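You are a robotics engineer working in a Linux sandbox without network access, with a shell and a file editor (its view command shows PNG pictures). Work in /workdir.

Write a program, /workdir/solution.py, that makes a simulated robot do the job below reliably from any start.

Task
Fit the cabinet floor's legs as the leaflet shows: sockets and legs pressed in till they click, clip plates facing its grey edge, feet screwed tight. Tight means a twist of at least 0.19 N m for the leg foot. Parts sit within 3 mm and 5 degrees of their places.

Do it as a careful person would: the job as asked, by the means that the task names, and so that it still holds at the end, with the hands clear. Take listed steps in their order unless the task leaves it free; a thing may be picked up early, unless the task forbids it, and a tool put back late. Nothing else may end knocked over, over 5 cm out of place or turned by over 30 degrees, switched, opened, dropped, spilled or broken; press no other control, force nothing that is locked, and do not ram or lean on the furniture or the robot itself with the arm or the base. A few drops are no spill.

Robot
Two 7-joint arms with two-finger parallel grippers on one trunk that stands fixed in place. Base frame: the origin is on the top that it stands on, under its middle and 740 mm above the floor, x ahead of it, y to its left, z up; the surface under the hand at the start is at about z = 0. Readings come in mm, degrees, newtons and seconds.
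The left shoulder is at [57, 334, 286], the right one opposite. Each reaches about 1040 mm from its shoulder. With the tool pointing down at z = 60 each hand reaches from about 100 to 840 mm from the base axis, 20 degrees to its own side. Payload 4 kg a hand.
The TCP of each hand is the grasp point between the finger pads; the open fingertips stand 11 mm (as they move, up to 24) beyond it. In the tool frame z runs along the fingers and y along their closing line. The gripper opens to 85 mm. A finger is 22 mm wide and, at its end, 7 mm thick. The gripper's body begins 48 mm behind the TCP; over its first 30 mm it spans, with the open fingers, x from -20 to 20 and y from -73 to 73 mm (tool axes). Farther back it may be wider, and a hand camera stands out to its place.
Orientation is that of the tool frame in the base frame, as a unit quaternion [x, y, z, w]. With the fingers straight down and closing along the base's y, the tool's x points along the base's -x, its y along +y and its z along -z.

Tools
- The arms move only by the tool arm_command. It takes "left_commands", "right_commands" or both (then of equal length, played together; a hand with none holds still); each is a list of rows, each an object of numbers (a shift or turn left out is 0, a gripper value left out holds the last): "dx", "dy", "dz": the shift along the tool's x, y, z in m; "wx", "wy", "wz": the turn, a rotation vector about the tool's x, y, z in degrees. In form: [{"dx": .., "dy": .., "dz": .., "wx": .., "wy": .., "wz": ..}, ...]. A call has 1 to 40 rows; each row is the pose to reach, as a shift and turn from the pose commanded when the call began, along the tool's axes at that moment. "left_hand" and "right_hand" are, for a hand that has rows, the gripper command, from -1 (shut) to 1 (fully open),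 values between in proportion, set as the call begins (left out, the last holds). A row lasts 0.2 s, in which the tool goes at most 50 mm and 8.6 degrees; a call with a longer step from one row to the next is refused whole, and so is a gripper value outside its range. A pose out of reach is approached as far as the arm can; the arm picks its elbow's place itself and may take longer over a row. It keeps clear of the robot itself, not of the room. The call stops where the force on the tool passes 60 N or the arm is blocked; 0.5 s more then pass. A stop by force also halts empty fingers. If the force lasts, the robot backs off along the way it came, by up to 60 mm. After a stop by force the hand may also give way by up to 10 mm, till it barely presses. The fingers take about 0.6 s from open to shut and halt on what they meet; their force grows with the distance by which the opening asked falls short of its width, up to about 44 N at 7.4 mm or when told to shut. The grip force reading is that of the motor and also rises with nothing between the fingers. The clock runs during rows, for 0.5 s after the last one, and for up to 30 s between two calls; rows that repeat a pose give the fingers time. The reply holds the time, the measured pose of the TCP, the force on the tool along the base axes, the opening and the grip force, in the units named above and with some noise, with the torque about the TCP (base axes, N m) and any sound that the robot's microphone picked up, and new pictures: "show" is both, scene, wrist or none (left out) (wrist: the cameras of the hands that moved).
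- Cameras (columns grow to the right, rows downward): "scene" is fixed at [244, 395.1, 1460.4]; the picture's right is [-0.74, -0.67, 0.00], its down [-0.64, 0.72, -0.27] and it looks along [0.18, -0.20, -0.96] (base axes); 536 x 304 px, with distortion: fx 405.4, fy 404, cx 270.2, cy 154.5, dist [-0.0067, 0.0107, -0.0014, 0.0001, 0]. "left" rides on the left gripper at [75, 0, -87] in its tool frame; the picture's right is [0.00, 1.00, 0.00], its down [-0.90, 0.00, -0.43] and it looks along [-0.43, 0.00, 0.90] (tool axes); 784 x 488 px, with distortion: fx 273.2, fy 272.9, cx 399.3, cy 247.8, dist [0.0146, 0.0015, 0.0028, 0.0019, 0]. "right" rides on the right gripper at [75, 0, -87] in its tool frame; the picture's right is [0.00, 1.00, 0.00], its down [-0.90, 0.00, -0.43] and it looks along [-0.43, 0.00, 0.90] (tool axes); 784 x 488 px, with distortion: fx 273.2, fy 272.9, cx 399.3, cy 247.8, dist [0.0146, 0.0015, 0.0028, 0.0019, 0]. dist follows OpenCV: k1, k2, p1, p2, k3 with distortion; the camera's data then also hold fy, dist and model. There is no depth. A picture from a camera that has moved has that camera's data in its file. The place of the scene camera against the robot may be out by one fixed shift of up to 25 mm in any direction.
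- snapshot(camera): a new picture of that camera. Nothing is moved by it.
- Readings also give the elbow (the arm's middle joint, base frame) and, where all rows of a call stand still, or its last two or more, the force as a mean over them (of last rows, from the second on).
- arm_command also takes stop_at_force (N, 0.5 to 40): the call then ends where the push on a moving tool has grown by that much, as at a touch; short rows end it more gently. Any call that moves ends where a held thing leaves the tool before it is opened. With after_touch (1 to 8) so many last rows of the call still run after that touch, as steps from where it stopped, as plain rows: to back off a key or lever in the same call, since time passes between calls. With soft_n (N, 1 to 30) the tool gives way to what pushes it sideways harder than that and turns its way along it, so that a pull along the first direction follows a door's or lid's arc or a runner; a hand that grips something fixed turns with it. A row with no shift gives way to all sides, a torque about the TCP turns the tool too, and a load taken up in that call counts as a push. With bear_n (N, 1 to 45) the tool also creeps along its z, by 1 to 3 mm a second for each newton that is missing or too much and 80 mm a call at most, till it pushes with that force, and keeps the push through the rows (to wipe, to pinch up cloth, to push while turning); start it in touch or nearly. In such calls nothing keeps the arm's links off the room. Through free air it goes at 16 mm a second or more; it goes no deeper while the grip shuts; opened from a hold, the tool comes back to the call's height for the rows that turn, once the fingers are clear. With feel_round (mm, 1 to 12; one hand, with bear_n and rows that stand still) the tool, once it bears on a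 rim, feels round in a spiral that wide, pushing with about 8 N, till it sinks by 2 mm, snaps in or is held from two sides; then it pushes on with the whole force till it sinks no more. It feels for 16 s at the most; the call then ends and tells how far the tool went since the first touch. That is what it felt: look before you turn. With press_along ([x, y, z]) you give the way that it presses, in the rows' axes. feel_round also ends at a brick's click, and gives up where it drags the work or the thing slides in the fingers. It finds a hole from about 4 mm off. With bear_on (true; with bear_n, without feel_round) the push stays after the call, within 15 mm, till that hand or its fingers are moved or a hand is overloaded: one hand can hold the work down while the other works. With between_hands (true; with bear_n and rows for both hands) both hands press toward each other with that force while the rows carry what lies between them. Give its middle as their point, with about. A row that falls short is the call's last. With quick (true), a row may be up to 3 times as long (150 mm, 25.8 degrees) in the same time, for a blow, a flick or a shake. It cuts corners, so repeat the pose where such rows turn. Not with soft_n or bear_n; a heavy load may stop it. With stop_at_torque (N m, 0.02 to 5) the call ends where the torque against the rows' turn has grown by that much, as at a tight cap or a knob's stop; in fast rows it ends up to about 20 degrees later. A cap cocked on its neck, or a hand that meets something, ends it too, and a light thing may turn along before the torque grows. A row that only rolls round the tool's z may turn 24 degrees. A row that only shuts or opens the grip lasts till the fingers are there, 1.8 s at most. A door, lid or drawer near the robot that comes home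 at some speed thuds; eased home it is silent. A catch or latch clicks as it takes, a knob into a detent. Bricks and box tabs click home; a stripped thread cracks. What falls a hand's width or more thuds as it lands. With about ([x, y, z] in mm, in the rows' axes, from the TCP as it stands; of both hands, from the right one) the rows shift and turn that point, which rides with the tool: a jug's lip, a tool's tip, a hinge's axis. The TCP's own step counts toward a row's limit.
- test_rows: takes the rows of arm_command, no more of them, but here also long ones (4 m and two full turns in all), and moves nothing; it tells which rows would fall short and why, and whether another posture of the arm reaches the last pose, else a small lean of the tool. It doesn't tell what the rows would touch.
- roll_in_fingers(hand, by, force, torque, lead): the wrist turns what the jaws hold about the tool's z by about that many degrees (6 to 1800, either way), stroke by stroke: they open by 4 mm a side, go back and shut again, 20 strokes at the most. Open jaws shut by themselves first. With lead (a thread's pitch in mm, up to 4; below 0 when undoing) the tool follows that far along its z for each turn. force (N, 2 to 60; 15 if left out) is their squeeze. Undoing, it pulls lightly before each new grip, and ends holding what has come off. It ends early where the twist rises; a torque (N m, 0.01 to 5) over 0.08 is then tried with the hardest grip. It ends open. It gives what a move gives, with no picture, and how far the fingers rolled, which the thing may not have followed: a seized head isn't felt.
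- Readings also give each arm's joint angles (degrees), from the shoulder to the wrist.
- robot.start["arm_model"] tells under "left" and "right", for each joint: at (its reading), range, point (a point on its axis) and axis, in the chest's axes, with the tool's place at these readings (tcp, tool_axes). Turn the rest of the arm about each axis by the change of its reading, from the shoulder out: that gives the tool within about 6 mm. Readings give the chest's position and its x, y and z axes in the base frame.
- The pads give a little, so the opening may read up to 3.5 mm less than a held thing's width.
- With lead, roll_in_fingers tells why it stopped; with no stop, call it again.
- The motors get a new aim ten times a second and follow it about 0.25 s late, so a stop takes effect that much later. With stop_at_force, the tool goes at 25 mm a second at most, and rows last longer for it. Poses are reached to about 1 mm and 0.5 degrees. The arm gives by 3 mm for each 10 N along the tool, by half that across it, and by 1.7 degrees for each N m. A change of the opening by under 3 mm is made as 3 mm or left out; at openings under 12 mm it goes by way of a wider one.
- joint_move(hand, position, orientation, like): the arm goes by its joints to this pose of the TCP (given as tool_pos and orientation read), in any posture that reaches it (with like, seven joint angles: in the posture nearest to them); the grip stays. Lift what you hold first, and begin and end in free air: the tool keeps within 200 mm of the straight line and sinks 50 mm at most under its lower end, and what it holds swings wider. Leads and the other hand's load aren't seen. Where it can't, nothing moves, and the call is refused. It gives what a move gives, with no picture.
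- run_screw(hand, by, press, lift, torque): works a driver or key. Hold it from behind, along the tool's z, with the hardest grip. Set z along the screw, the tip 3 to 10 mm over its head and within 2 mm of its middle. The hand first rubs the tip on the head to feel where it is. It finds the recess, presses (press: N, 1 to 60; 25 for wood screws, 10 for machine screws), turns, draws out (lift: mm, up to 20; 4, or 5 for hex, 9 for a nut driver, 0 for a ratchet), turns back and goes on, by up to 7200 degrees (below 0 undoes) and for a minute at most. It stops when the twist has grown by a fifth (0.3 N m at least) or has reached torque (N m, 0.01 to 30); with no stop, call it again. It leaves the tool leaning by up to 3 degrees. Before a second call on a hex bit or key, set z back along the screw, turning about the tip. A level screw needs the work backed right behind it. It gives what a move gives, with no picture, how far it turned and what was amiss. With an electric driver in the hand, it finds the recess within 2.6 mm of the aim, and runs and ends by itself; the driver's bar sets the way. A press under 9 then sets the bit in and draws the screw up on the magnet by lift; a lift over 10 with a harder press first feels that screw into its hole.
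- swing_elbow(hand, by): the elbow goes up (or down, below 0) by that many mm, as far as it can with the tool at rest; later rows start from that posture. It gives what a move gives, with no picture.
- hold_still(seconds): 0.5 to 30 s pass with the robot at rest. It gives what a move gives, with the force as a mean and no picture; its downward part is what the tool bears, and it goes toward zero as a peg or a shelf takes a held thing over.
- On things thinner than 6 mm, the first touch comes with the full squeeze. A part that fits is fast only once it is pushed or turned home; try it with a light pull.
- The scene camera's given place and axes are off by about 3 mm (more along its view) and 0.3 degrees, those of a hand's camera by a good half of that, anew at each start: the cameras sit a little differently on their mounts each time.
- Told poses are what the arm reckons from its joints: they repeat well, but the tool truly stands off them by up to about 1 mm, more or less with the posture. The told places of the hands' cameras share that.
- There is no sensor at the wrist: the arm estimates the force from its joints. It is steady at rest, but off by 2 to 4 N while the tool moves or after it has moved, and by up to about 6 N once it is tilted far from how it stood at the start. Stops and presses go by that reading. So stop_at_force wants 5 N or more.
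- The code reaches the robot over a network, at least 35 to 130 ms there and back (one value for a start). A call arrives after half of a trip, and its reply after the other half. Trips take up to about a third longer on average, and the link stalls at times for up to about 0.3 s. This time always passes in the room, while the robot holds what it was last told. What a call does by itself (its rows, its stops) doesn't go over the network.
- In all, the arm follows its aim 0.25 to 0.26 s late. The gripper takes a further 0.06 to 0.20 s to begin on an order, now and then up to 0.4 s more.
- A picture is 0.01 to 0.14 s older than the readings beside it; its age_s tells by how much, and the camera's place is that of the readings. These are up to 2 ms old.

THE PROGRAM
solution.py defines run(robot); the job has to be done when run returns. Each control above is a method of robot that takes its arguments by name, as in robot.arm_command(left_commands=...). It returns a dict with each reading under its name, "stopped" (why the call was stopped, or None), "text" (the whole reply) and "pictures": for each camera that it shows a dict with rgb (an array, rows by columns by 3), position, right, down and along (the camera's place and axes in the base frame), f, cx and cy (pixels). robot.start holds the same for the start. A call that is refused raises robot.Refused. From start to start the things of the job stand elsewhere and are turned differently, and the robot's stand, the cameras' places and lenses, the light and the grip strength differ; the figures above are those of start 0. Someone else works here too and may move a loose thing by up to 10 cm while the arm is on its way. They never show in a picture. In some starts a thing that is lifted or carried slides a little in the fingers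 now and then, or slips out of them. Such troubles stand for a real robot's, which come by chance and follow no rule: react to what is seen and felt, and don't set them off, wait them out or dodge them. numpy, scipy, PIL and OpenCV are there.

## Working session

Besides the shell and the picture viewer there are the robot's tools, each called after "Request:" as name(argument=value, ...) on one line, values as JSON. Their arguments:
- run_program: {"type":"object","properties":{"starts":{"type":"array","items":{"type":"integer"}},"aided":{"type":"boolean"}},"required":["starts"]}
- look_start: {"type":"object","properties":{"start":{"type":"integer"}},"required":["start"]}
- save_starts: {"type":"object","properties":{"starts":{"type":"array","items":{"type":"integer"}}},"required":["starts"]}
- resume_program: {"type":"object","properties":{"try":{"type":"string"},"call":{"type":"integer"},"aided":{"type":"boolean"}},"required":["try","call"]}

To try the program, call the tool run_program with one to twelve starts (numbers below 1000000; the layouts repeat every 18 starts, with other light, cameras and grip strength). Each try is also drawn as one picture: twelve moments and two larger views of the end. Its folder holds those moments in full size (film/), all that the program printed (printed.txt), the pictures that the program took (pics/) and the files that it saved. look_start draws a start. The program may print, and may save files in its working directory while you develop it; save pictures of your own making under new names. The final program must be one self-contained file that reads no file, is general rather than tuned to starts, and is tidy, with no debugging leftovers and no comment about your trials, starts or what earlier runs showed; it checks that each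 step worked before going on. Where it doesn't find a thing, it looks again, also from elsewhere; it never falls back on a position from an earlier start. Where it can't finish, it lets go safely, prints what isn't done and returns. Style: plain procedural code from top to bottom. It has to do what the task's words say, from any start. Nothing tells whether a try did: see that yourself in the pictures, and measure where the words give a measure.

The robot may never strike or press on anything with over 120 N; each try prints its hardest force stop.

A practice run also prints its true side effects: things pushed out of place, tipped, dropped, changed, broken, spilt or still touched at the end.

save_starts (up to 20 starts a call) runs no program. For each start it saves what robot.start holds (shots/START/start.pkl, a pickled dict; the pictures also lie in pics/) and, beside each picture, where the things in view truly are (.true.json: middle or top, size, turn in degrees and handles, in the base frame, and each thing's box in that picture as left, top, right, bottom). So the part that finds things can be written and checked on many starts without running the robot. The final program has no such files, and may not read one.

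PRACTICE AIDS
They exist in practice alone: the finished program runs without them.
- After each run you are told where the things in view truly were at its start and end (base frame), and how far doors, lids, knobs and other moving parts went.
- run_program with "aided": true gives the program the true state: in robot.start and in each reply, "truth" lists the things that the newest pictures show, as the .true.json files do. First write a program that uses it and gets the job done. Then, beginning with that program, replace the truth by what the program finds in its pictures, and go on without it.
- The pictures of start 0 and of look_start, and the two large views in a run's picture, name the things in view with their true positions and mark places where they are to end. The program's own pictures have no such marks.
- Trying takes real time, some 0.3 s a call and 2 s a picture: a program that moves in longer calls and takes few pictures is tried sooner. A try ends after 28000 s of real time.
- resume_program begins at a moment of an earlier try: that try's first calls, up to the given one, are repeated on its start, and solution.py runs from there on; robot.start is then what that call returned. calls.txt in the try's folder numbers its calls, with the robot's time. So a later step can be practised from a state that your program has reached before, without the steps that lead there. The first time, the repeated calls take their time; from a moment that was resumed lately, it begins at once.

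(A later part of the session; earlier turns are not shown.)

View /workdir/runs/020_start1/film.png

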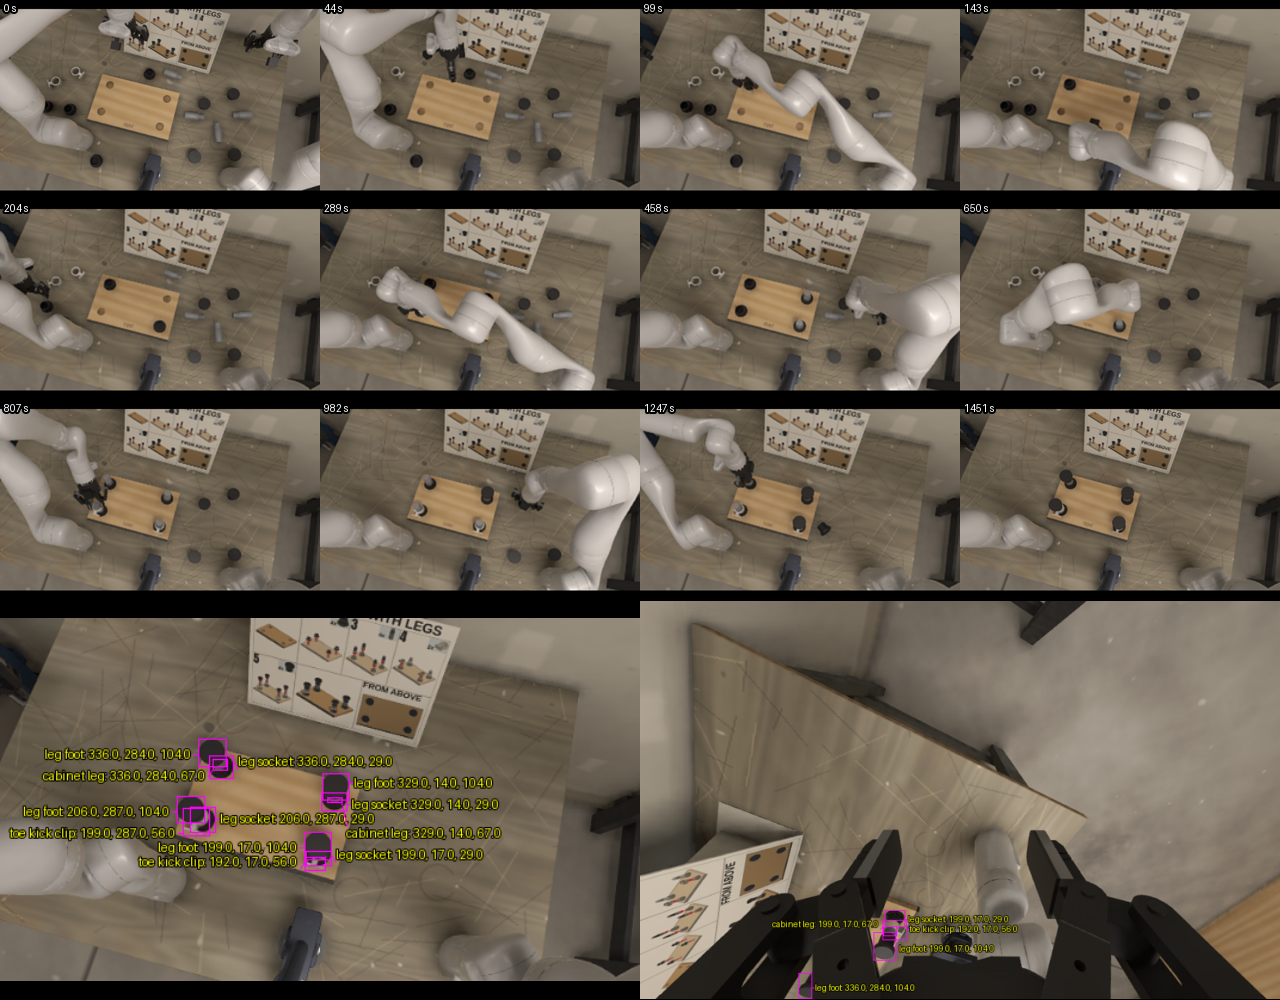

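```bash
cd /workdir; grep -n -v "joint\|snap " runs/020_start1/log.txt | sed 's/ q \[[^]]*\]//' | cut -c1-200 | sed -n 1,175p
```

```text
1:1 t1 arm_c l n=2 to=[0.0, 0.0, -34.2, 0.0, 0.0, 0.0] -> [422.0, 182.8, 359.9] F [0.6, -0.8, -1.1] Tz -0.03 gap 85.2  
2:2 t2 arm_c r n=1 to=[0.0, 0.0, -16.0, 0.0, 0.0, 0.0] -> [473.6, -266.2, 360.1] F [0.9, -1.1, -0.1] Tz -0.15 gap 85.2  
6:   # front [258.0, 146.0] 0.0 share 0.63 merit 0.61
7:   # front [264.0, 146.0] 180.0 share 1.00 merit 1.18
8:   # board [263.2, 147.5] 179.98 err[0.2, -2.5],-0.0 share 1.00 True
9:   # leaflet ([506.8, 15.3], 178.5) share 0.76 true ([506.6, 66.4], 178.0)
10:   #     blemish 0.80 foot[414.6, 116.7, 20.5] m0.70 err[-13.4, -6.3, 2.2],0 WRONGKIND
11:   #     blemish 0.16 foot[455.0, -519.6, 20.5] m0.42 err[112.0, -191.6, 4.5],0 WRONGKIND
12:   #     blemish 0.15 foot[455.4, -520.0, 20.5] m0.46 err[112.4, -192.0, 4.5],0 WRONGKIND
13:   #   seen foot[107.0, -163.3, 20.5] m1.30 err[-2.0, -3.3, 0.0],0
14:   #   seen foot[158.8, -322.6, 20.5] m1.73 err[-1.2, -1.6, 0.0],0
15:   #   seen socket[426.1, 121.2, 18.2] m1.50 err[-1.9, -1.8, 0.0],0
16:   #   seen foot[420.9, -271.3, 20.5] m1.68 err[-2.1, -2.3, 0.0],0
17:   #   seen socket[172.8, 421.6, 18.2] m1.61 err[-0.2, -3.4, 0.0],0
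18:   #   seen clip[354.1, 460.2, 9.0] yaw-109.0 m1.36 err[-0.2, -2.0, 0.0],-1
19:   #   seen socket[159.5, 528.1, 18.2] m1.52 err[-0.5, -3.9, 0.0],0
20:   #   seen clip[284.6, 531.9, 9.0] yaw127.1 m1.19 err[0.2, -3.0, 0.0],1
21:   #   seen foot[343.2, -153.8, 20.5] m1.62 err[-1.8, -1.8, 0.0],0
22:   #   seen leg[451.0, 13.0, 16.0] tilt90>-97 m1.55 err[-0.0, -3.0, 0.0],-1
23:   #   seen leg[236.6, -240.6, 16.0] tilt90>18 m1.57 err[-0.4, -2.6, 0.0],1
24:   #   seen leg[341.2, -329.8, 16.0] tilt90>107 m1.71 err[-1.8, -1.8, 0.0],-1
25:   #   seen leg[282.1, -123.7, 16.0] tilt90>-83 m1.56 err[-0.9, -1.7, 0.0],-1
38:   # board [263.9, 147.9] 179.91 err[0.9, -2.1],-0.1 share 0.99 True
39:   # mount left [0.43, 1.1, -0.17] [-0.02, 0.17, -0.14] share 0.99 board [264.0, 149.6] -179.89 err[1.0, -0.4],0.1
51:   # board [263.1, 147.8] 179.77 err[0.1, -2.2],-0.2 share 0.98 True
52:   # mount right [1.24, 0.95, 1.23] [-0.11, -0.01, -0.15] share 0.99 board [264.7, 149.0] 179.92 err[1.7, -1.0],-0.1
55:   # board [265.0, 148.8] 179.93 err[2.0, -1.2],-0.1 share 1.00 True
56:   #   seen socket[429.0, 122.5, 18.2] m1.72 err[1.0, -0.5, 0.0],0
57:   #   seen foot[107.5, -162.4, 20.5] m1.17 err[-1.5, -2.4, 0.0],0
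58:   #   seen clip[356.6, 461.6, 9.0] yaw-109.1 m1.25 err[2.3, -0.5, 0.0],-1
59:   #   seen socket[-9.7, 239.2, 18.2] m1.53 err[2.3, -1.8, 0.0],0
60:   #   seen leg[284.5, -123.7, 16.0] tilt90>-81 m1.41 err[1.5, -1.7, 0.0],1
61:   #   seen leg[554.6, 277.5, 16.0] tilt90>33 m1.03 err[126.6, 154.5, -2.2],0 WRONGKIND
62:## pick_up right socket[429.0, 122.5, 18.2] m1.72 err[1.0, -0.5, 0.0],0 lean 0 width 41
64:32 t82 arm_c r right_ha=0.34 n=1 to=[0, 0, 0, 0, 0, 0] -> [429.4, 122.8, 124.8] F [-1.5, -1.1, 1.5] Tz 0.07 gap 57.1  
66:   # board [264.0, 148.5] 179.87 err[1.0, -1.5],-0.1 share 0.88 True
67:   #     blemish 0.80 foot[437.5, 118.2, 20.5] m0.67 err[9.5, -4.8, 2.2],0 WRONGKIND
68:   #   seen socket[428.5, 122.6, 18.2] m1.69 err[0.5, -0.4, 0.0],0
69:   #   seen leg[452.0, 14.5, 16.0] tilt90>-96 m1.51 err[1.0, -1.5, 0.0],-0
70:34 t86 arm_c r n=1 to=[-0.4, 0.4, 15.0, 0.0, -0.0, 0.0] -> [428.4, 123.0, 109.7] F [-0.2, 0.1, 2.3] Tz -0.04 gap 57.1  
71:35 t89 arm_c r stop_at_=10 n=14 to=[0.0, 0.0, 70.0, 0.0, 0.0, 0.0] -> [428.2, 122.2, 39.3] F [0.1, -0.6, 2.5] Tz 0.01 gap 57.1  
73:   # refit pick_up socket[428.2, 122.9, 17.2] m1.69 err[0.2, -0.1, -1.1],0 moved [-0.3, 0.3, -1.1] turned [0.0, 0.0, 0.0] share 0.70
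74:37 t91 arm_c r right_ha=-1.0 n=1 to=[0, 0, 0, 0, 0, 0] -> [428.3, 122.4, 39.4] F [0.1, -1.1, 2.0] Tz 0.0 gap 42.0  
75:38 t92 arm_c r n=3 to=[0.0, 0.0, -75.0, 0.0, 0.0, 0.0] -> [428.1, 122.1, 113.9] F [-0.7, -0.5, -0.1] Tz -0.07 gap 42.0  
76:## -> pick_up OK
77:## put_down right socket [0, 1, 2, 3]
80:   # refit check_hold socket[328.4, 283.5, 87.5] m1.69 err[-0.6, -0.5, -1.5],0 moved [-0.5, 0.4, -0.4] turned [0.1, 0.4, -0.0] share 0.65
81:   # board [263.8, 149.3] 179.84 err[0.8, -0.7],-0.2 share 0.82 True
82:41 t95 arm_c r n=3 to=[-0.4, -0.6, 44.0, -0.0, -0.0, 0.0] -> [329.7, 283.8, 66.6] F [-0.8, -0.1, 2.3] Tz 0.09 gap 42.0  
83:42 t98 arm_c r stop_at_=8 n=11 to=[-0.0, -0.0, 20.1, -0.0, 0.0, 0.0] -> [330.0, 284.6, 50.7] F [-1.8, -0.7, 7.2] Tz 0.07 gap 42.0  
84:   # let go at 2 lower face 10.2
85:43 t99 arm_c r right_ha=0.34 n=1 to=[0, 0, 0, 0, 0, 0] -> [330.0, 284.5, 50.7] F [-0.9, -0.1, 1.6] Tz 0.07 gap 56.9  
86:44 t101 arm_c r n=4 to=[0.1, 0.0, -90.0, -0.0, 0.0, 0.0] -> [329.5, 284.0, 136.0] F [-1.4, 0.8, 0.5] Tz 0.01 gap 56.9  
87:## -> put_down OK
88:## press_home socket hole 2
91:   # board [264.1, 149.7] 179.74 err[1.1, -0.3],-0.3 share 0.79 True
92:47 t103 arm_c r right_ha=-0.3 n=1 to=[0, 0, 0, 0, 0, 0] -> [328.6, 284.1, 116.1] F [-0.4, 0.0, 1.1] Tz 0.11 gap 29.5  
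93:48 t104 arm_c r n=3 to=[0.4, -0.4, 32.0, -0.0, -0.0, 0.1] -> [329.9, 284.0, 84.2] F [0.6, 0.5, 1.1] Tz 0.1 gap 29.5  
94:49 t106 arm_c r stop_at_=8 n=7 to=[0.0, 0.0, 21.0, -0.0, 0.0, 0.0] -> [329.8, 284.5, 71.1] F [-0.7, -0.7, 3.1] Tz -0.01 gap 29.5  ['stopped in row 7 (right hand): TOUCH']
95:50 t108 arm_c r n=4 to=[-0.0, -0.0, 6.0, -0.0, 0.0, -0.0] -> [329.9, 284.8, 70.9] F [-2.1, -3.4, 10.3] Tz -0.01 gap 30.0  
96:51 t109 arm_c r n=4 to=[-0.0, -0.0, 6.0, -0.0, 0.0, -0.0] -> [330.1, 285.0, 70.7] F [-3.4, -5.5, 18.2] Tz -0.02 gap 30.5  
97:52 t111 arm_c r n=4 to=[-0.0, -0.0, 6.0, -0.0, 0.0, -0.0] -> [329.9, 285.3, 70.7] F [-2.8, -8.2, 25.7] Tz -0.05 gap 28.3  
98:53 t112 arm_c r n=4 to=[-0.0, -0.0, 6.0, -0.0, 0.0, -0.0] -> [329.9, 284.9, 69.8] F [-4.8, -12.2, 33.5] Tz 0.04 gap 29.3  ['heard: snap']
99:54 t113 arm_c r n=3 to=[-0.0, 0.2, -74.1, 0.1, -0.0, 0.2] -> [329.6, 284.2, 116.8] F [0.4, -0.1, -0.2] Tz -0.16 gap 30.0  ['stopped in row 3 (right hand): the held thing left the tool; the commande
100:## -> press_home OK
101:## pick_up right socket[-9.7, 239.2, 18.2] m1.53 err[2.3, -1.8, 0.0],0 lean 15 width 41
107:60 t130 arm_c r right_ha=0.34 n=1 to=[0, 0, 0, 0, 0, 0] -> [-13.6, 225.5, 125.8] F [-0.4, 0.1, 2.3] Tz -0.01 gap 56.9  
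109:   # board [265.6, 149.2] -179.83 err[2.6, -0.8],0.2 share 0.75 True
110:   #   seen socket[-11.3, 239.6, 18.2] m1.66 err[0.7, -1.4, 0.0],0
111:62 t132 arm_c r n=1 to=[2.0, 1.6, 14.8, 0.0, 0.0, -0.0] -> [-14.2, 228.0, 110.8] F [-1.7, 0.0, 2.4] Tz -0.08 gap 56.9  
112:63 t136 arm_c r stop_at_=10 n=14 to=[9.1, -0.0, 69.4, 0.0, 0.0, -0.0] -> [-12.2, 237.1, 41.2] F [-0.9, -0.8, 2.9] Tz 0.07 gap 56.9  
114:   # refit pick_up socket[-11.5, 240.9, 17.5] m1.66 err[0.5, -0.1, -0.8],0 moved [-0.2, 1.3, -0.8] turned [0.0, 0.0, 0.0] share 0.63
115:65 t138 arm_c r right_ha=-1.0 n=1 to=[0, 0, 0, 0, 0, 0] -> [-12.1, 237.0, 41.5] F [-1.0, -1.0, 3.0] Tz 0.07 gap 40.8  
116:66 t139 arm_c r n=3 to=[-19.4, -0.0, -72.4, 0.0, 0.0, -0.0] -> [-12.1, 237.3, 116.9] F [-0.4, 1.0, 0.8] Tz -0.05 gap 40.8  
117:## -> pick_up OK
118:## put_down right socket [0, 1, 3]
122:   # refit check_hold socket[201.6, 13.5, 87.1] m1.66 err[0.6, -0.5, -1.9],0 moved [-0.1, -0.1, -1.1] turned [0.0, 0.0, 0.0] share 0.54
123:   # board [264.3, 149.5] 180.00 err[1.3, -0.5],-0.0 share 0.89 True
124:70 t146 arm_c r n=3 to=[13.2, -0.4, 41.9, 0.0, 0.0, 0.2] -> [196.1, 16.2, 68.0] F [0.6, -0.5, 1.7] Tz -0.04 gap 40.8  
125:71 t149 arm_c r stop_at_=8 n=10 to=[5.2, 0.0, 19.1, -0.0, 0.0, -0.0] -> [196.2, 16.3, 53.6] F [0.4, 0.0, 3.1] Tz -0.11 gap 40.8  ['stopped in row 10 (right hand): TOUCH']
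126:   # let go at 1 lower face 11.3
127:72 t150 arm_c r right_ha=0.34 n=1 to=[0, 0, 0, 0, 0, 0] -> [196.2, 16.3, 53.5] F [0.1, 0.5, 2.4] Tz -0.11 gap 56.4  
128:73 t151 arm_c r n=4 to=[-23.5, -0.0, -86.9, -0.0, -0.0, 0.0] -> [195.6, 16.2, 143.4] F [0.3, 0.6, 0.7] Tz -0.03 gap 56.9  
129:## -> put_down OK
130:## press_home socket hole 1
133:   # board [264.5, 149.8] 179.84 err[1.5, -0.2],-0.2 share 0.81 True
134:76 t154 arm_c r right_ha=-0.3 n=1 to=[0, 0, 0, 0, 0, 0] -> [198.8, 14.5, 116.1] F [-0.7, -0.1, 1.3] Tz 0.02 gap 29.5  
135:77 t155 arm_c r n=3 to=[0.4, -0.0, 32.0, -0.0, 0.0, 0.2] -> [198.9, 14.4, 83.8] F [-1.1, -0.1, 2.0] Tz -0.01 gap 29.5  
136:78 t156 arm_c r n=2 to=[0.4, 0.4, -0.4, 0.0, 0.0, -0.0] -> [199.4, 16.1, 85.1] F [-1.6, -0.1, 1.4] Tz 0.05 gap 29.5  
137:79 t157 arm_c r n=2 to=[-0.8, -0.8, 0.9, 0.0, 0.0, -0.0] -> [198.9, 14.6, 84.0] F [-0.7, 0.4, 2.4] Tz 0.0 gap 29.5  
138:80 t159 arm_c r stop_at_=8 n=7 to=[0.0, -0.0, 20.8, 0.0, 0.0, -0.0] -> [199.4, 14.5, 71.3] F [1.2, 0.0, 3.3] Tz -0.03 gap 29.5  ['stopped in row 6 (right hand): TOUCH']
139:81 t160 arm_c r n=3 to=[-0.0, 0.0, 6.0, -0.0, -0.0, 0.0] -> [199.5, 14.8, 71.0] F [1.5, -2.8, 16.1] Tz -0.03 gap 30.0  
140:82 t161 arm_c r n=3 to=[-0.0, 0.0, 6.0, -0.0, -0.0, 0.0] -> [199.8, 14.7, 69.8] F [0.9, -5.7, 27.8] Tz 0.07 gap 30.7  ['heard: snap']
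141:83 t162 arm_c r n=3 to=[0.8, -0.2, -61.9, -0.1, -0.2, -0.1] -> [198.4, 14.6, 121.7] F [0.0, -0.4, -1.1] Tz -0.15 gap 29.5  
142:## -> press_home OK
143:## pick_up right socket[172.8, 421.6, 18.2] m1.61 err[-0.2, -3.4, 0.0],0 lean 30 width 41
146:86 t173 arm_c r right_ha=0.34 n=1 to=[0, 0, 0, 0, 0, 0] -> [192.2, 402.4, 124.8] F [-1.5, 0.7, 1.6] Tz 0.07 gap 56.9  
148:   # board [265.8, 148.6] 179.88 err[2.8, -1.4],-0.1 share 0.81 True
149:   #   seen socket[174.8, 423.5, 18.2] m1.52 err[1.8, -1.5, 0.0],0
150:   #   seen socket[161.4, 530.6, 18.2] m1.26 err[1.4, -1.4, 0.0],0
151:88 t175 arm_c r n=1 to=[4.0, -2.5, 14.7, 0.0, -0.0, 0.0] -> [190.6, 406.8, 109.8] F [-2.0, 2.1, 1.1] Tz -0.04 gap 56.9  
152:89 t178 arm_c r stop_at_=10 n=14 to=[18.1, -0.0, 67.6, -0.0, -0.0, 0.0] -> [177.6, 419.8, 41.9] F [-0.4, -0.5, 3.1] Tz 0.04 gap 56.9  
154:   # refit pick_up socket[174.4, 424.3, 17.7] m1.52 err[64.4, -10.7, -0.6],0 moved [-0.3, 0.8, -0.6] turned [0.0, 0.0, 0.0] share 0.15
155:91 t179 arm_c r right_ha=0.34 n=1 to=[0, 0, 0, 0, 0, 0] -> [178.3, 419.9, 42.4] F [-0.6, -0.2, 3.5] Tz 0.0 gap 56.9  
156:92 t181 arm_c r n=3 to=[-22.0, 0.0, -82.1, -0.0, -0.0, 0.0] -> [194.1, 404.3, 124.3] F [-1.6, 0.1, 2.2] Tz -0.16 gap 56.9  
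157:## -> pick_up FAILED
158:## pick_up right socket[174.8, 423.5, 18.2] m1.52 err[64.8, -11.5, 0.0],0 lean 30 width 41
160:94 t182 arm_c r right_ha=0.34 n=1 to=[0, 0, 0, 0, 0, 0] -> [194.1, 404.4, 124.2] F [-1.8, -0.1, 1.8] Tz -0.15 gap 56.9  
162:   # board [266.2, 148.8] 179.92 err[3.2, -1.2],-0.1 share 0.95 True
163:   #   seen socket[110.9, 434.2, 18.2] m1.31 err[0.9, -0.8, 0.0],0
164:   #   seen socket[161.5, 530.9, 18.2] m1.28 err[1.5, -1.1, 0.0],0
165:## -> pick_up FAILED
166:## pick_up left socket[161.5, 530.9, 18.2] m1.28 err[1.5, -1.1, 0.0],0 lean 15 width 41
174:103 t205 arm_c l left_han=0.34 n=1 to=[0, 0, 0, 0, 0, 0] -> [174.6, 534.7, 125.9] F [0.1, -0.2, -0.6] Tz 0.15 gap 57.1  
176:   # board [266.0, 150.1] -179.75 err[3.0, 0.1],0.2 share 0.99 True
177:   #   seen socket[160.3, 532.8, 18.2] m1.66 err[0.3, 0.8, 0.0],0
178:   #   seen socket[109.9, 434.4, 18.2] m1.04 err[-0.1, -0.6, 0.0],0
179:105 t207 arm_c l n=1 to=[1.2, -2.1, 15.0, -0.0, -0.0, 0.0] -> [171.9, 535.4, 111.1] F [0.0, -1.4, 0.2] Tz 0.13 gap 57.1  
180:106 t210 arm_c l stop_at_=10 n=14 to=[9.1, 0.0, 69.4, -0.0, 0.0, -0.0] -> [162.5, 533.2, 41.6] F [0.4, 0.0, -0.5] Tz 0.11 gap 57.1  
182:   # refit pick_up socket[158.5, 532.4, 16.6] m1.66 err[-1.5, 0.4, -1.7],0 moved [-1.8, -0.4, -1.7] turned [0.0, 0.0, 0.0] share 0.65
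183:108 t212 arm_c l left_han=-1.0 n=1 to=[0, 0, 0, 0, 0, 0] -> [162.7, 533.3, 41.9] F [0.3, 0.3, 0.0] Tz 0.15 gap 40.8  
184:109 t213 arm_c l n=3 to=[-19.4, 0.0, -72.4, -0.0, 0.0, -0.0] -> [163.0, 532.9, 117.1] F [0.4, -1.9, -1.1] Tz -0.02 gap 40.8  
185:## -> pick_up OK
186:## put_down left socket [0, 3]
190:   # refit check_hold socket[332.0, 15.4, 89.5] m1.66 err[-0.0, -0.6, -0.5],0 moved [0.5, 0.2, 0.8] turned [-0.3, 0.3, -0.0] share 0.70
191:   # board [263.3, 149.6] -179.69 err[0.3, -0.4],0.3 share 0.69 True
192:113 t221 arm_c l n=3 to=[9.4, -1.6, 43.1, -0.0, -0.0, -0.1] -> [332.2, 18.8, 69.1] F [0.7, -1.5, 0.1] Tz -0.01 gap 40.8  
193:114 t222 arm_c l n=2 to=[-0.7, 0.5, -0.3, 0.0, -0.0, 0.0] -> [332.2, 17.7, 70.3] F [1.2, -1.0, 0.0] Tz 0.0 gap 40.8  
194:115 t223 arm_c l n=2 to=[0.4, -0.3, 0.7, 0.0, -0.0, 0.0] -> [332.1, 17.8, 69.0] F [0.9, -1.2, -0.5] Tz 0.05 gap 40.8  
195:116 t225 arm_c l stop_at_=8 n=10 to=[5.1, 0.0, 18.8, 0.0, -0.0, 0.0] -> [331.6, 16.9, 53.8] F [-1.0, -1.4, 0.4] Tz -0.01 gap 40.8  ['stopped in row 10 (left hand): TOUCH']
196:   # let go at 3 lower face 10.2
197:117 t226 arm_c l left_han=0.34 n=1 to=[0, 0, 0, 0, 0, 0] -> [332.0, 17.0, 53.8] F [-0.3, -1.7, -0.3] Tz 0.0 gap 56.4  
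198:118 t228 arm_c l n=3 to=[-23.2, 0.0, -87.0, 0.0, -0.0, -0.0] -> [332.2, 17.3, 144.1] F [0.0, -1.0, 0.0] Tz 0.12 gap 56.4  
199:## -> put_down OK
200:## press_home socket hole 3
203:   # board [264.0, 148.8] -179.69 err[1.0, -1.2],0.3 share 0.68 True
204:121 t232 arm_c l left_han=-0.3 n=1 to=[0, 0, 0, 0, 0, 0] -> [329.2, 14.9, 116.4] F [-0.6, -0.3, -0.3] Tz 0.06 gap 29.5  
205:122 t233 arm_c l n=3 to=[0.8, 0.4, 32.0, -0.0, -0.0, 0.0] -> [329.6, 14.1, 83.7] F [0.1, -0.3, 0.3] Tz 0.2 gap 29.5  
206:123 t235 arm_c l stop_at_=8 n=7 to=[-0.0, 0.0, 20.5, 0.0, 0.0, -0.0] -> [329.6, 13.7, 72.1] F [0.4, -0.4, 0.8] Tz 0.18 gap 29.5  ['stopped in row 7 (left hand): TOUCH']
207:124 t236 arm_c l n=3 to=[0.0, 0.0, 6.0, 0.0, -0.0, -0.0] -> [329.8, 13.5, 71.8] F [-0.7, 0.0, 12.4] Tz 0.17 gap 29.5  
208:125 t238 arm_c l n=4 to=[0.0, 0.0, 6.0, 0.0, -0.0, -0.0] -> [329.3, 13.7, 70.4] F [-3.0, 2.2, 21.6] Tz 0.23 gap 30.5  ['heard: snap']
209:126 t239 arm_c l n=3 to=[-0.1, -0.6, -61.1, -0.1, 0.0, 0.0] -> [330.1, 14.6, 120.9] F [1.1, -1.5, -1.2] Tz 0.15 gap 29.5  
210:## -> press_home OK
211:## pick_up left socket[109.9, 434.4, 18.2] m1.04 err[-0.1, -0.6, 0.0],0 lean 45 width 41
215:130 t248 arm_c l left_han=0.34 n=1 to=[0, 0, 0, 0, 0, 0] -> [137.9, 463.3, 119.1] F [-0.5, -1.2, 0.2] Tz 0.07 gap 56.4  
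217:   # board [265.3, 151.8] -179.92 err[2.3, 1.8],0.1 share 0.60 True
218:   #   seen socket[111.2, 435.6, 18.2] m1.16 err[1.2, 0.6, 0.0],0
219:132 t249 arm_c l n=1 to=[6.9, 0.1, 12.6, -0.0, 0.0, -0.0] -> [134.8, 459.8, 105.6] F [-0.5, -2.4, 0.2] Tz 0.13 gap 56.4  
220:133 t252 arm_c l stop_at_=10 n=14 to=[26.8, 0.0, 64.7, -0.0, 0.0, 0.0] -> [116.0, 440.9, 40.5] F [-0.2, -0.5, 0.3] Tz 0.25 gap 56.4  
222:   # refit pick_up socket[108.5, 432.7, 18.2] m1.16 err[-1.5, -2.3, -0.0],0 moved [-2.7, -3.0, -0.0] turned [0.0, 0.0, 0.0] share 0.66
223:135 t254 arm_c l left_han=-1.0 n=1 to=[0, 0, 0, 0, 0, 0] -> [116.1, 440.9, 40.7] F [-0.3, -0.4, 0.5] Tz 0.23 gap 42.0  
224:136 t255 arm_c l n=3 to=[-53.0, 0.0, -53.0, -0.0, 0.0, 0.0] -> [116.3, 440.9, 115.9] F [-1.4, -1.6, -0.4] Tz 0.01 gap 42.0  
225:## -> pick_up OK
226:## put_down left socket [0]
230:   # refit check_hold socket[200.6, 287.2, 88.2] m1.16 err[-2.4, -0.8, 0.2],0 moved [0.2, -0.0, 0.2] turned [0.7, -1.2, 0.0] share 0.60
231:   # board [264.6, 150.4] -179.91 err[1.6, 0.4],0.1 share 0.75 True
232:140 t259 arm_c l n=3 to=[30.0, 0.9, 32.1, -0.0, -0.0, -0.0] -> [208.7, 290.9, 66.2] F [-0.5, -1.9, -1.0] Tz 0.05 gap 42.0  
233:141 t261 arm_c l stop_at_=8 n=10 to=[13.8, 0.0, 13.8, 0.0, -0.0, -0.0] -> [208.0, 290.3, 59.0] F [-2.2, -1.5, 0.9] Tz 0.01 gap 42.0  ['stopped in row 7 (left hand): TOUCH']
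234:142 t269 arm_c l bear_n=8 feel_rou=5 n=2 to=[0, 0, 0, 0, 0, 0] -> [208.8, 289.9, 52.7] F [-0.3, -3.2, 0.8] Tz 0.02 gap 42.0  ['the left tool went since the first touch: [1.1, 0.0, 0.3]', 'stopped 
235:   # let go at 0 lower face 12.1
236:143 t270 arm_c l left_han=0.34 n=1 to=[0, 0, 0, 0, 0, 0] -> [207.7, 289.6, 52.8] F [-1.0, -1.3, -0.2] Tz 0.07 gap 56.9  
237:144 t272 arm_c l n=3 to=[-64.1, -0.9, -63.1, -0.0, 0.0, -0.0] -> [207.7, 290.4, 142.4] F [-0.5, -2.1, 0.0] Tz -0.05 gap 56.9  
238:## -> put_down OK
239:## press_home socket hole 0
245:   # board [265.6, 149.7] 179.53 err[1.6, -0.3],-0.5 share 0.78 True
246:150 t284 arm_c r right_ha=-0.3 n=1 to=[0, 0, 0, 0, 0, 0] -> [199.0, 285.0, 116.7] F [0.7, 0.5, 0.6] Tz 0.01 gap 29.5  
247:151 t285 arm_c r n=3 to=[2.1, -1.1, 32.0, -0.0, -0.0, 0.6] -> [201.7, 284.8, 83.9] F [-0.2, 0.2, 1.8] Tz 0.01 gap 29.5  
248:152 t287 arm_c r stop_at_=8 n=7 to=[0.0, 0.0, 20.7, -0.0, 0.0, 0.0] -> [201.8, 285.3, 71.4] F [-0.9, -0.7, 3.5] Tz -0.08 gap 29.5  ['stopped in row 6 (right hand): TOUCH']
249:153 t288 arm_c r n=3 to=[0.0, 0.0, 6.0, -0.0, 0.0, 0.0] -> [202.1, 285.7, 71.0] F [-1.2, -3.4, 10.8] Tz -0.13 gap 30.0  
250:154 t289 arm_c r n=4 to=[0.0, 0.0, 6.0, -0.0, 0.0, 0.0] -> [202.1, 285.8, 70.8] F [-1.2, -5.3, 19.3] Tz -0.13 gap 30.5  
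251:155 t291 arm_c r n=4 to=[0.0, 0.0, 6.0, -0.0, 0.0, 0.0] -> [202.2, 285.9, 70.7] F [-2.1, -10.2, 28.5] Tz -0.1 gap 28.8  
252:156 t293 arm_c r n=4 to=[0.0, 0.0, 6.0, -0.0, 0.0, 0.0] -> [202.2, 285.6, 69.6] F [-2.3, -12.2, 34.4] Tz -0.06 gap 29.3  ['heard: snap']
253:157 t294 arm_c r n=3 to=[-0.1, -0.0, -73.8, -0.1, 0.0, 0.1] -> [202.1, 285.5, 117.0] F [-0.3, -0.7, 1.1] Tz 0.0 gap 30.0  ['stopped in row 3 (right hand): the held thing left the tool; the command
254:## -> press_home OK
255:## pick_up right leg[452.0, 14.5, 16.0] tilt90>-96 m1.51 err[1.0, -1.5, 0.0],-0 lean 45 width 32
```

```bash
cd /workdir; cat > dev/lg.sh <<'E'
#!/bin/bash
# lg.sh run from to : compact log
grep -v "joint\|snap \|blemish" /workdir/runs/$1*/log.txt | sed -E 's/ q \[[^]]*\]//; s/arm_c //; s/(left|right)_ha[a-z]*=/grip=/; s/n=1 to=\[0, 0, 0, 0, 0, 0\]//; s/, -?0\.[0-9], -?0\.[0-9], -?0\.[0-9]\] ->/] ->/; s/stopped in row [0-9]+ \((left|right) hand\): //; s/ Tz [-0-9.]+//' | cut -c1-${4:-220} | sed -n "$2,$3p"
E
chmod +x dev/lg.sh; dev/lg.sh 020 172 330
```

```text
161 t306 r grip=0.13  -> [446.9, -28.8, 106.5] F [-3.4, 3.1, 1.5] gap 48.0  
   # board [264.5, 148.6] 179.66 err[0.5, -1.4],-0.3 share 0.59 True
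   #   seen leg[450.6, 14.8, 16.0] tilt90>-96 m1.65 err[-0.4, -1.2, 0.0],-0
163 t307 r n=1 to=[-5.2, -1.3, 14.2] -> [446.7, -22.5, 92.7] F [-2.2, 1.5, 2.1] gap 48.0  
164 t311 r stop_at_=10 n=15 to=[-26.8, 0.0, 64.7] -> [449.4, 4.7, 28.0] F [-3.4, 1.9, 4.1] gap 48.0  
   # refit pick_up leg[450.6, 14.7, 14.8] tilt90>-96 m1.65 err[-0.4, -1.3, -1.2],-0 moved [0.0, -0.1, -1.2] turned [0.0, 0.0, -0.1] share 0.73
166 t312 r grip=-1.0  -> [449.6, 4.6, 28.5] F [-3.5, 2.2, 3.9] gap 31.9  
167 t314 r n=3 to=[53.0, 0.0, -53.0] -> [449.0, 4.2, 103.2] F [-1.7, 2.1, 0.4] gap 31.9  
## -> pick_up OK
## put_down right leg [0, 1, 2, 3]
   # refit check_hold leg[328.1, 14.8, 139.8] m1.65 err[-1.9, 1.8, -0.2],120 moved [-0.8, 2.1, -0.2] turned [-3.2, -1.8, -0.0] share 0.72
   # board [264.5, 148.6] 179.66 err[0.5, -1.4],-0.3 share 0.55 False
   # board [266.2, 149.7] 179.94 err[2.2, -0.3],-0.1 share 0.58 True
## -> put_down FAILED
## put_down right leg [0, 1, 2, 3]
   # refit check_hold leg[201.7, 15.0, 139.1] m1.65 err[-2.3, 1.0, 0.1],-30 moved [0.9, -0.5, -0.2] turned [1.1, 2.0, -0.0] share 0.80
   # board [266.9, 147.5] 179.90 err[2.9, -2.5],-0.1 share 0.59 True
184 t370 r n=3 to=[32.4, 1.7, 28.7, 0.0, 2.3, 0.0] -> [214.9, 5.2, 105.6] F [-1.8, 0.3, 1.5] gap 31.9  
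185 t372 r stop_at_=8 n=17 to=[24.1, 0.0, 23.1] -> [215.0, 5.3, 99.5] F [-2.3, 0.7, 3.4] gap 31.9  ['TOUCH']
186 t378 r bear_n=8 feel_rou=5 n=2 to=[0, 0, 0, 0, 0, 0] -> [212.0, 7.7, 78.7] F [-2.2, 0.3, 4.5] gap 31.9  ['the right tool went since the first touch: [-3.1, 2.4, -21.0]', 'it sank and bears again, or is held from two 
   # let go at 1 lower face 26.7
187 t379 r grip=0.13  -> [212.0, 7.7, 78.7] F [-2.0, 0.2, 2.8] gap 48.5  
188 t381 r n=3 to=[-66.1, 0.7, -61.1] -> [211.7, 7.8, 168.4] F [-1.6, 1.5, 0.6] gap 48.5  
## -> put_down OK
## press_home leg hole 1
   # board [265.0, 149.1] 179.80 err[1.0, -0.9],-0.2 share 0.68 True
192 t389 r grip=-1.0  -> [202.0, 12.7, 178.9] F [-0.8, -0.1, 2.3] gap 0.0  
193 t390 r n=2 to=[2.7, -0.4, 18.5] -> [199.7, 14.7, 160.4] F [-0.2, 0.5, 1.8] gap 0.0  
194 t392 r stop_at_=8 n=12 to=[-0.0, 0.0, 34.7] -> [200.1, 14.6, 133.8] F [-0.5, -0.9, 2.4] gap 0.0  ['TOUCH']
195 t394 r n=4 to=[-0.0, -0.0, 6.0] -> [200.6, 15.7, 133.7] F [-0.7, -2.1, 15.0] gap 0.0  
196 t395 r n=3 to=[-0.0, -0.0, 6.0] -> [200.2, 14.6, 132.5] F [-2.5, -6.2, 27.1] gap 0.0  ['heard: snap']
197 t396 r n=3 to=[0.3, -0.3, -61.9] -> [199.3, 14.6, 184.1] F [0.3, 1.1, -0.7] gap 0.0  
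## -> press_home OK
## pick_up right leg[236.6, -240.6, 16.0] tilt90>18 m1.57 err[-0.4, -2.6, 0.0],1 lean 45 width 32
199 t403 r grip=0.13  -> [277.5, -227.1, 106.0] F [-0.9, 1.1, 1.7] gap 47.5  
   # board [265.0, 149.1] 179.80 err[1.0, -0.9],-0.2 share 0.51 False
   #   seen foot[109.3, -160.4, 20.5] m1.47 err[0.3, -0.4, 0.0],0
   #   seen foot[160.2, -322.3, 20.5] m1.24 err[0.2, -1.3, 0.0],0
   #   seen leg[237.8, -238.7, 16.0] tilt90>17 m1.60 err[0.8, -0.7, 0.0],0
201 t404 r n=1 to=[-6.9, 0.7, 12.6] -> [273.3, -227.2, 93.0] F [-1.1, 0.2, 2.1] gap 47.5  
202 t408 r stop_at_=10 n=15 to=[-26.8, 0.0, 64.7] -> [247.6, -235.1, 28.2] F [-0.3, 0.3, 2.4] gap 47.5  
   # refit pick_up leg[237.6, -238.4, 14.9] tilt90>17 m1.60 err[0.6, -0.4, -1.1],0 moved [-0.3, 0.4, -1.1] turned [0.0, -0.0, -0.2] share 0.85
204 t410 r grip=-1.0  -> [247.6, -235.0, 28.3] F [-0.4, 0.2, 2.7] gap 31.9  
205 t411 r n=3 to=[53.0, 0.0, -53.0] -> [247.8, -235.0, 103.6] F [-1.2, 0.4, 0.3] gap 31.9  
## -> pick_up OK
## put_down right leg [0, 2, 3]
   # refit check_hold leg[329.3, 16.0, 139.3] m1.60 err[-1.7, 1.0, -0.7],142 moved [-0.9, 1.2, -0.1] turned [-1.2, -1.2, -0.0] share 0.80
   # board [266.1, 147.8] 179.73 err[2.1, -2.2],-0.3 share 0.58 True
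209 t424 r n=3 to=[32.2, 0.6, 30.2] -> [339.7, 3.0, 106.2] F [-2.4, 1.9, 1.8] gap 31.9  
210 t426 r stop_at_=8 n=17 to=[23.6, 0.0, 23.6] -> [338.9, 4.4, 95.2] F [-5.5, 2.5, 0.1] gap 31.9  ['TOUCH']
211 t435 r bear_n=8 feel_rou=5 n=2 to=[0, 0, 0, 0, 0, 0] -> [339.0, 5.3, 79.4] F [-1.6, 2.6, 2.0] gap 31.9  ['the right tool went since the first touch: [0.2, 1.0, 0.3]', 'it sank and bears again, or is held from two sid
   # let go at 3 lower face 26.5
212 t436 r grip=0.13  -> [337.8, 4.9, 79.3] F [-1.1, 2.9, 1.2] gap 48.5  
213 t437 r n=3 to=[-63.3, 0.6, -64.0] -> [338.3, 4.5, 169.7] F [-2.3, 2.4, 1.3] gap 48.5  
## -> put_down OK
## press_home leg hole 3
   # board [265.8, 149.1] 179.68 err[0.8, -0.9],-0.3 share 0.68 True
217 t442 r grip=-1.0  -> [331.0, 13.3, 178.4] F [-0.5, 1.6, 0.8] gap 0.0  
218 t443 r n=2 to=[-0.4, -1.2, 18.5] -> [330.9, 13.9, 160.5] F [-1.1, 0.1, 2.1] gap 0.0  
219 t444 r n=2 to=[-0.8, 0.2, 0.3] -> [329.8, 13.7, 160.6] F [-0.7, -0.1, 1.5] gap 0.0  
220 t447 r stop_at_=8 n=12 to=[0.0, 0.0, 34.9] -> [330.0, 14.7, 133.7] F [-1.2, 0.3, 2.8] gap 0.0  ['TOUCH']
221 t448 r n=3 to=[-0.0, -0.0, 6.0] -> [330.4, 15.2, 133.5] F [-2.6, -0.4, 13.4] gap 0.0  
222 t449 r n=3 to=[-0.0, -0.0, 6.0] -> [330.8, 16.4, 133.3] F [-3.6, -1.7, 23.7] gap 0.0  
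223 t450 r n=3 to=[-0.0, -0.0, 6.0] -> [330.3, 15.6, 132.6] F [-5.2, -5.1, 34.8] gap 0.0  ['heard: snap']
224 t452 r n=3 to=[0.1, 1.1, -68.0] -> [329.4, 12.9, 184.1] F [-0.4, 0.7, 0.2] gap 0.0  
## -> press_home OK
## pick_up right leg[341.2, -329.8, 16.0] tilt90>107 m1.71 err[-1.8, -1.8, 0.0],-1 lean 60 width 32
226 t458 r grip=0.13  -> [332.6, -301.8, 112.9] F [-0.3, -0.3, 1.8] gap 47.5  
   # board [265.8, 149.1] 179.68 share 0.00 False
   #   seen foot[421.9, -268.5, 20.5] m1.16 err[-1.1, 0.5, 0.0],0
   #   seen leg[342.5, -328.1, 16.0] tilt90>107 m1.50 err[-0.5, -0.1, 0.0],-1
228 t459 r n=1 to=[5.1, 1.8, 13.7] -> [335.3, -303.5, 98.6] F [-0.9, -0.5, 2.3] gap 47.5  
229 t463 r stop_at_=10 n=14 to=[18.1, 0.0, 67.6] -> [340.3, -321.6, 30.5] F [0.2, -0.7, 2.1] gap 47.5  
   # refit pick_up leg[342.8, -329.1, 16.5] tilt90>108 m1.50 err[-0.2, -1.1, 0.5],-0 moved [0.3, -1.1, 0.5] turned [0.0, 0.0, 0.2] share 0.72
231 t464 r grip=-1.0  -> [340.4, -321.4, 30.8] F [0.1, -0.5, 2.4] gap 31.9  
232 t465 r n=3 to=[-37.5, 0.0, -65.0] -> [340.6, -320.9, 106.0] F [0.1, -0.7, 0.1] gap 31.9  
## -> pick_up OK
## put_down right leg [0, 2]
   # refit check_hold leg[331.7, 283.6, 139.4] m1.50 err[-0.3, -0.4, -1.6],-109 moved [-0.0, 0.5, -0.6] turned [-0.0, 0.0, -0.0] share 0.66
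   # board [265.9, 148.5] -179.98 err[0.9, -1.5],0.0 share 0.78 True
237 t475 r n=3 to=[-37.9, -0.6, 22.1] -> [330.7, 269.4, 104.1] F [-2.0, 2.7, 2.6] gap 31.9  
238 t479 r stop_at_=8 n=17 to=[-29.2, 0.0, 17.0] -> [330.9, 269.4, 75.4] F [-3.0, 3.2, 4.2] gap 31.9  ['TOUCH']
   # let go at 2 lower face 25.1
239 t480 r grip=0.13  -> [330.9, 269.3, 75.2] F [-2.9, 3.2, 3.5] gap 48.5  
240 t483 r n=4 to=[77.8, 0.0, -45.3] -> [331.1, 269.0, 164.4] F [-3.4, 3.3, 1.9] gap 48.5  
## -> put_down OK
## press_home leg hole 2
   # board [266.5, 149.1] 179.83 err[1.5, -0.9],-0.2 share 0.66 True
244 t492 r grip=-1.0  -> [330.8, 283.4, 178.2] F [-0.5, -0.3, 1.6] gap 0.0  
245 t493 r n=2 to=[0.9, -0.6, 18.5] -> [332.0, 283.8, 159.5] F [-1.0, 0.4, 2.1] gap 0.0  
246 t494 r n=2 to=[-0.1, -0.1, -0.7] -> [331.7, 283.5, 160.7] F [-0.8, 0.5, 1.6] gap 0.0  
247 t497 r stop_at_=8 n=12 to=[-0.0, -0.0, 35.0] -> [332.1, 284.7, 133.5] F [-0.6, 0.7, 2.0] gap 0.0  ['TOUCH']
248 t498 r n=3 to=[0.0, 0.0, 6.0] -> [332.2, 285.0, 133.4] F [-0.2, -0.5, 8.7] gap 0.0  
249 t499 r n=3 to=[0.0, 0.0, 6.0] -> [332.5, 286.3, 133.5] F [-1.1, -2.7, 15.9] gap 0.0  
250 t500 r n=3 to=[0.0, 0.0, 6.0] -> [332.8, 287.6, 133.3] F [-1.5, -2.1, 22.6] gap 0.0  
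251 t502 r n=3 to=[0.0, 0.0, 6.0] -> [333.5, 288.5, 133.2] F [-1.7, -2.8, 29.3] gap 0.0  
252 t503 r n=3 to=[0.0, 0.0, 6.0] -> [332.1, 285.2, 132.0] F [-5.8, -11.9, 37.7] gap 0.0  ['heard: snap']
253 t504 r n=3 to=[0.1, 0.8, -80.2] -> [331.9, 283.6, 184.5] F [0.5, 0.0, 0.4] gap 0.0  
## -> press_home OK
## pick_up left leg[284.5, -123.7, 16.0] tilt90>-81 m1.41 err[1.5, -1.7, 0.0],1 lean 60 width 32
259 t520 l grip=0.13  -> [285.1, -128.3, 112.5] F [0.6, 0.0, -1.4] gap 47.5  
   # board [265.6, 146.8] 179.96 err[0.6, -3.2],-0.0 share 0.64 True
   #   seen foot[345.1, -152.9, 20.5] m1.32 err[0.1, -0.9, 0.0],0
   #   seen leg[283.7, -122.6, 16.0] tilt90>-82 m1.42 err[0.7, -0.6, 0.0],0
261 t521 l n=1 to=[2.7, 0.7, 15.1] -> [283.8, -122.9, 99.3] F [1.1, -0.2, -0.6] gap 47.5  
262 t524 l stop_at_=10 n=14 to=[18.1, -0.0, 67.6] -> [280.9, -104.5, 30.1] F [-0.3, -0.1, -1.1] gap 47.5  
   # refit pick_up leg[283.5, -122.3, 15.7] tilt90>-82 m1.42 err[0.5, -0.3, -0.3],0 moved [-0.3, 0.3, -0.3] turned [0.0, -0.0, -0.4] share 0.63
264 t526 l grip=-1.0  -> [281.0, -104.7, 30.4] F [-0.6, -0.3, -1.1] gap 31.9  
265 t527 l n=3 to=[-37.5, -0.0, -65.0] -> [280.7, -104.6, 106.0] F [-0.7, -0.2, -2.9] gap 31.9  
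## -> pick_up OK
## put_down left leg [0]
   # refit check_hold leg[201.3, 281.9, 138.5] m1.42 err[0.3, -0.1, -0.5],-69 moved [1.0, -0.1, -1.1] turned [0.5, 0.3, 0.0] share 0.61
   # board [265.5, 150.0] 179.57 err[0.5, 0.0],-0.4 share 0.68 True
270 t539 l n=3 to=[-36.8, 2.5, 24.4] -> [209.0, 273.4, 77.8] F [-1.6, 0.2, -2.3] gap 31.9  
271 t540 l n=2 to=[-0.1, -0.5, -0.5] -> [208.3, 271.8, 77.9] F [-1.3, 0.5, -1.8] gap 31.9  
272 t541 l n=2 to=[0.3, 0.9, 0.4] -> [208.9, 273.3, 77.6] F [-1.1, 0.6, -1.5] gap 31.9  
273 t544 l stop_at_=8 n=17 to=[-28.7, -0.0, 16.5] -> [208.6, 272.8, 68.1] F [-1.9, -0.2, -0.3] gap 31.9  ['TOUCH']
274 t557 l bear_n=8 feel_rou=5 n=2 to=[0, 0, 0, 0, 0, 0] -> [208.5, 274.2, 68.4] F [-0.5, -0.1, -1.3] gap 31.9  ['the left tool went since the first touch: [-0.1, 1.6, 0.4]', 'it sank and bears again, or is held from two
275 t558 l stop_at_=8 n=13 to=[-20.9, 0.2, 11.8] -> [208.3, 274.1, 68.2] F [-0.7, 0.0, -0.8] gap 31.9  ['TOUCH']
276 t560 l n=2 to=[43.7, -0.2, -24.3] -> [207.7, 274.1, 117.9] F [-0.2, 0.6, -3.1] gap 31.9  
## -> put_down FAILED
## put_down left leg [0]
   # refit check_hold leg[201.3, 286.9, 137.0] m1.42 err[0.3, 1.9, -2.0],104 moved [0.1, 1.3, -2.7] turned [-1.6, -0.4, 0.0] share 0.61
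   # board [265.1, 150.6] 179.79 err[1.1, -0.4],-0.2 share 0.70 True
279 t562 l n=3 to=[-36.4, -1.0, 20.6, 0.2, 1.7, -0.1] -> [204.0, 271.1, 80.0] F [-1.2, 1.0, -2.5] gap 31.9  
280 t565 l stop_at_=8 n=17 to=[-29.4, -0.0, 15.7] -> [204.3, 270.8, 67.8] F [-0.9, 1.1, -0.8] gap 31.9  ['TOUCH']
281 t582 l bear_n=8 feel_rou=5 n=2 to=[0, 0, 0, 0, 0, 0] -> [206.1, 272.3, 67.5] F [-6.0, 0.9, 6.0] gap 31.9  ['the left tool went since the first touch: [1.7, 1.5, -0.3]']
282 t582 l n=1 to=[3.0, 0.0, -1.6] -> [206.7, 271.5, 68.3] F [-5.5, 0.5, -0.5] gap 31.9  
283 t584 l stop_at_=8 n=11 to=[-19.2, 0.1, 10.1] -> [206.6, 271.3, 68.0] F [-5.0, -1.2, -0.6] gap 31.9  ['TOUCH']
284 t585 l n=2 to=[44.2, -0.2, -23.4] -> [208.2, 271.3, 117.9] F [-2.1, 1.2, -2.0] gap 31.9  
## -> put_down FAILED
## put_down left leg [0]
   # refit check_hold leg[201.0, 286.1, 139.4] m1.42 err[-0.0, 2.1, -2.6],65 moved [0.0, 0.5, -0.2] turned [-0.1, -0.0, 0.0] share 0.56
   # board [264.9, 150.6] 179.69 err[0.9, 0.6],-0.3 share 0.68 True
287 t587 l n=3 to=[-38.8, 0.0, 20.8] -> [204.7, 271.4, 80.4] F [-0.1, -0.4, -1.6] gap 31.9  
288 t588 l n=2 to=[-0.4, -0.5, -0.3] -> [203.8, 269.8, 80.2] F [-0.2, 0.1, -1.4] gap 31.9  
289 t589 l n=2 to=[0.4, 0.7, 0.8] -> [204.5, 271.3, 80.2] F [-0.9, 0.8, -1.9] gap 31.9  
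290 t591 l stop_at_=8 n=17 to=[-29.5, -0.0, 15.8] -> [204.1, 271.1, 67.8] F [-1.8, 0.7, -0.1] gap 31.9  ['TOUCH']
291 t608 l bear_n=8 feel_rou=5 n=2 to=[0, 0, 0, 0, 0, 0] -> [207.3, 272.3, 67.5] F [-11.5, -0.4, 5.4] gap 31.9  ['the left tool went since the first touch: [3.0, 1.1, -0.3]']
292 t609 l n=1 to=[2.6, -0.0, -1.4] -> [209.0, 271.7, 68.4] F [-6.9, 1.1, 0.3] gap 31.9  
293 t610 l stop_at_=8 n=11 to=[-19.5, 0.2, 10.1] -> [208.7, 271.7, 68.0] F [-1.9, 0.1, -2.3] gap 31.9  ['TOUCH']
294 t611 l n=2 to=[44.5, -0.3, -22.8] -> [209.2, 271.6, 118.6] F [-0.4, 0.3, -3.6] gap 31.9  
## -> put_down FAILED
## put_down left leg [0]
   # refit check_hold leg[266.1, 149.6, 118.6] tilt93>-105 m1.42 err[1.1, 1.6, 0.6],-99 moved [0.8, -0.8, 2.7] turned [2.7, -0.7, 0.0] share 0.55
   # board [267.1, 147.9] 179.56 err[2.1, -2.0],0.6 share 0.69 True
298 t623 l n=3 to=[34.4, -1.4, 62.5, 0.1, 2.8, 0.1] -> [270.6, 164.2, 59.9] F [-0.2, 0.3, -0.1] gap 31.7  
299 t625 l stop_at_=8 n=11 to=[9.4, 0.1, 19.9] -> [270.8, 163.9, 51.5] F [0.1, -0.7, -0.4] gap 31.7  ['TOUCH']
   # let go at None lower face 39.5
300 t626 l grip=0.13  -> [270.8, 163.9, 51.4] F [0.3, -0.8, -1.2] gap 48.0  
301 t627 l n=3 to=[-38.7, -0.9, -81.2] -> [271.0, 164.8, 141.8] F [-0.8, -0.4, -1.4] gap 48.0  
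## -> put_down OK
## pick_up left leg[267.1, 147.9, 36.0] tilt90>-105 err[2.1, -0.1, -82.0],-99 lean 60 width 32
304 t638 l grip=0.13  -> [259.3, 120.0, 132.6] F [-0.2, 0.5, -1.0] gap 48.0  
   # board [266.8, 150.1] 179.56 err[1.8, 0.2],0.6 share 0.70 True
   #   seen leg[268.5, 146.1, 36.0] tilt90>-105 m1.56 err[0.5, -0.9, 0.0],-90
306 t640 l n=1 to=[-5.1, 2.0, 13.8] -> [261.5, 121.9, 118.3] F [0.0, -0.9, -1.1] gap 48.0  
307 t643 l stop_at_=10 n=15 to=[-18.1, -0.0, 67.6] -> [266.7, 139.6, 50.2] F [-0.2, -0.2, -1.8] gap 48.0  
   # refit pick_up leg[268.8, 146.3, 34.6] tilt90>-105 m1.56 err[0.8, -0.7, -1.4],-90 moved [0.2, 0.2, -1.4] turned [0.0, -0.0, 0.3] share 0.71
```

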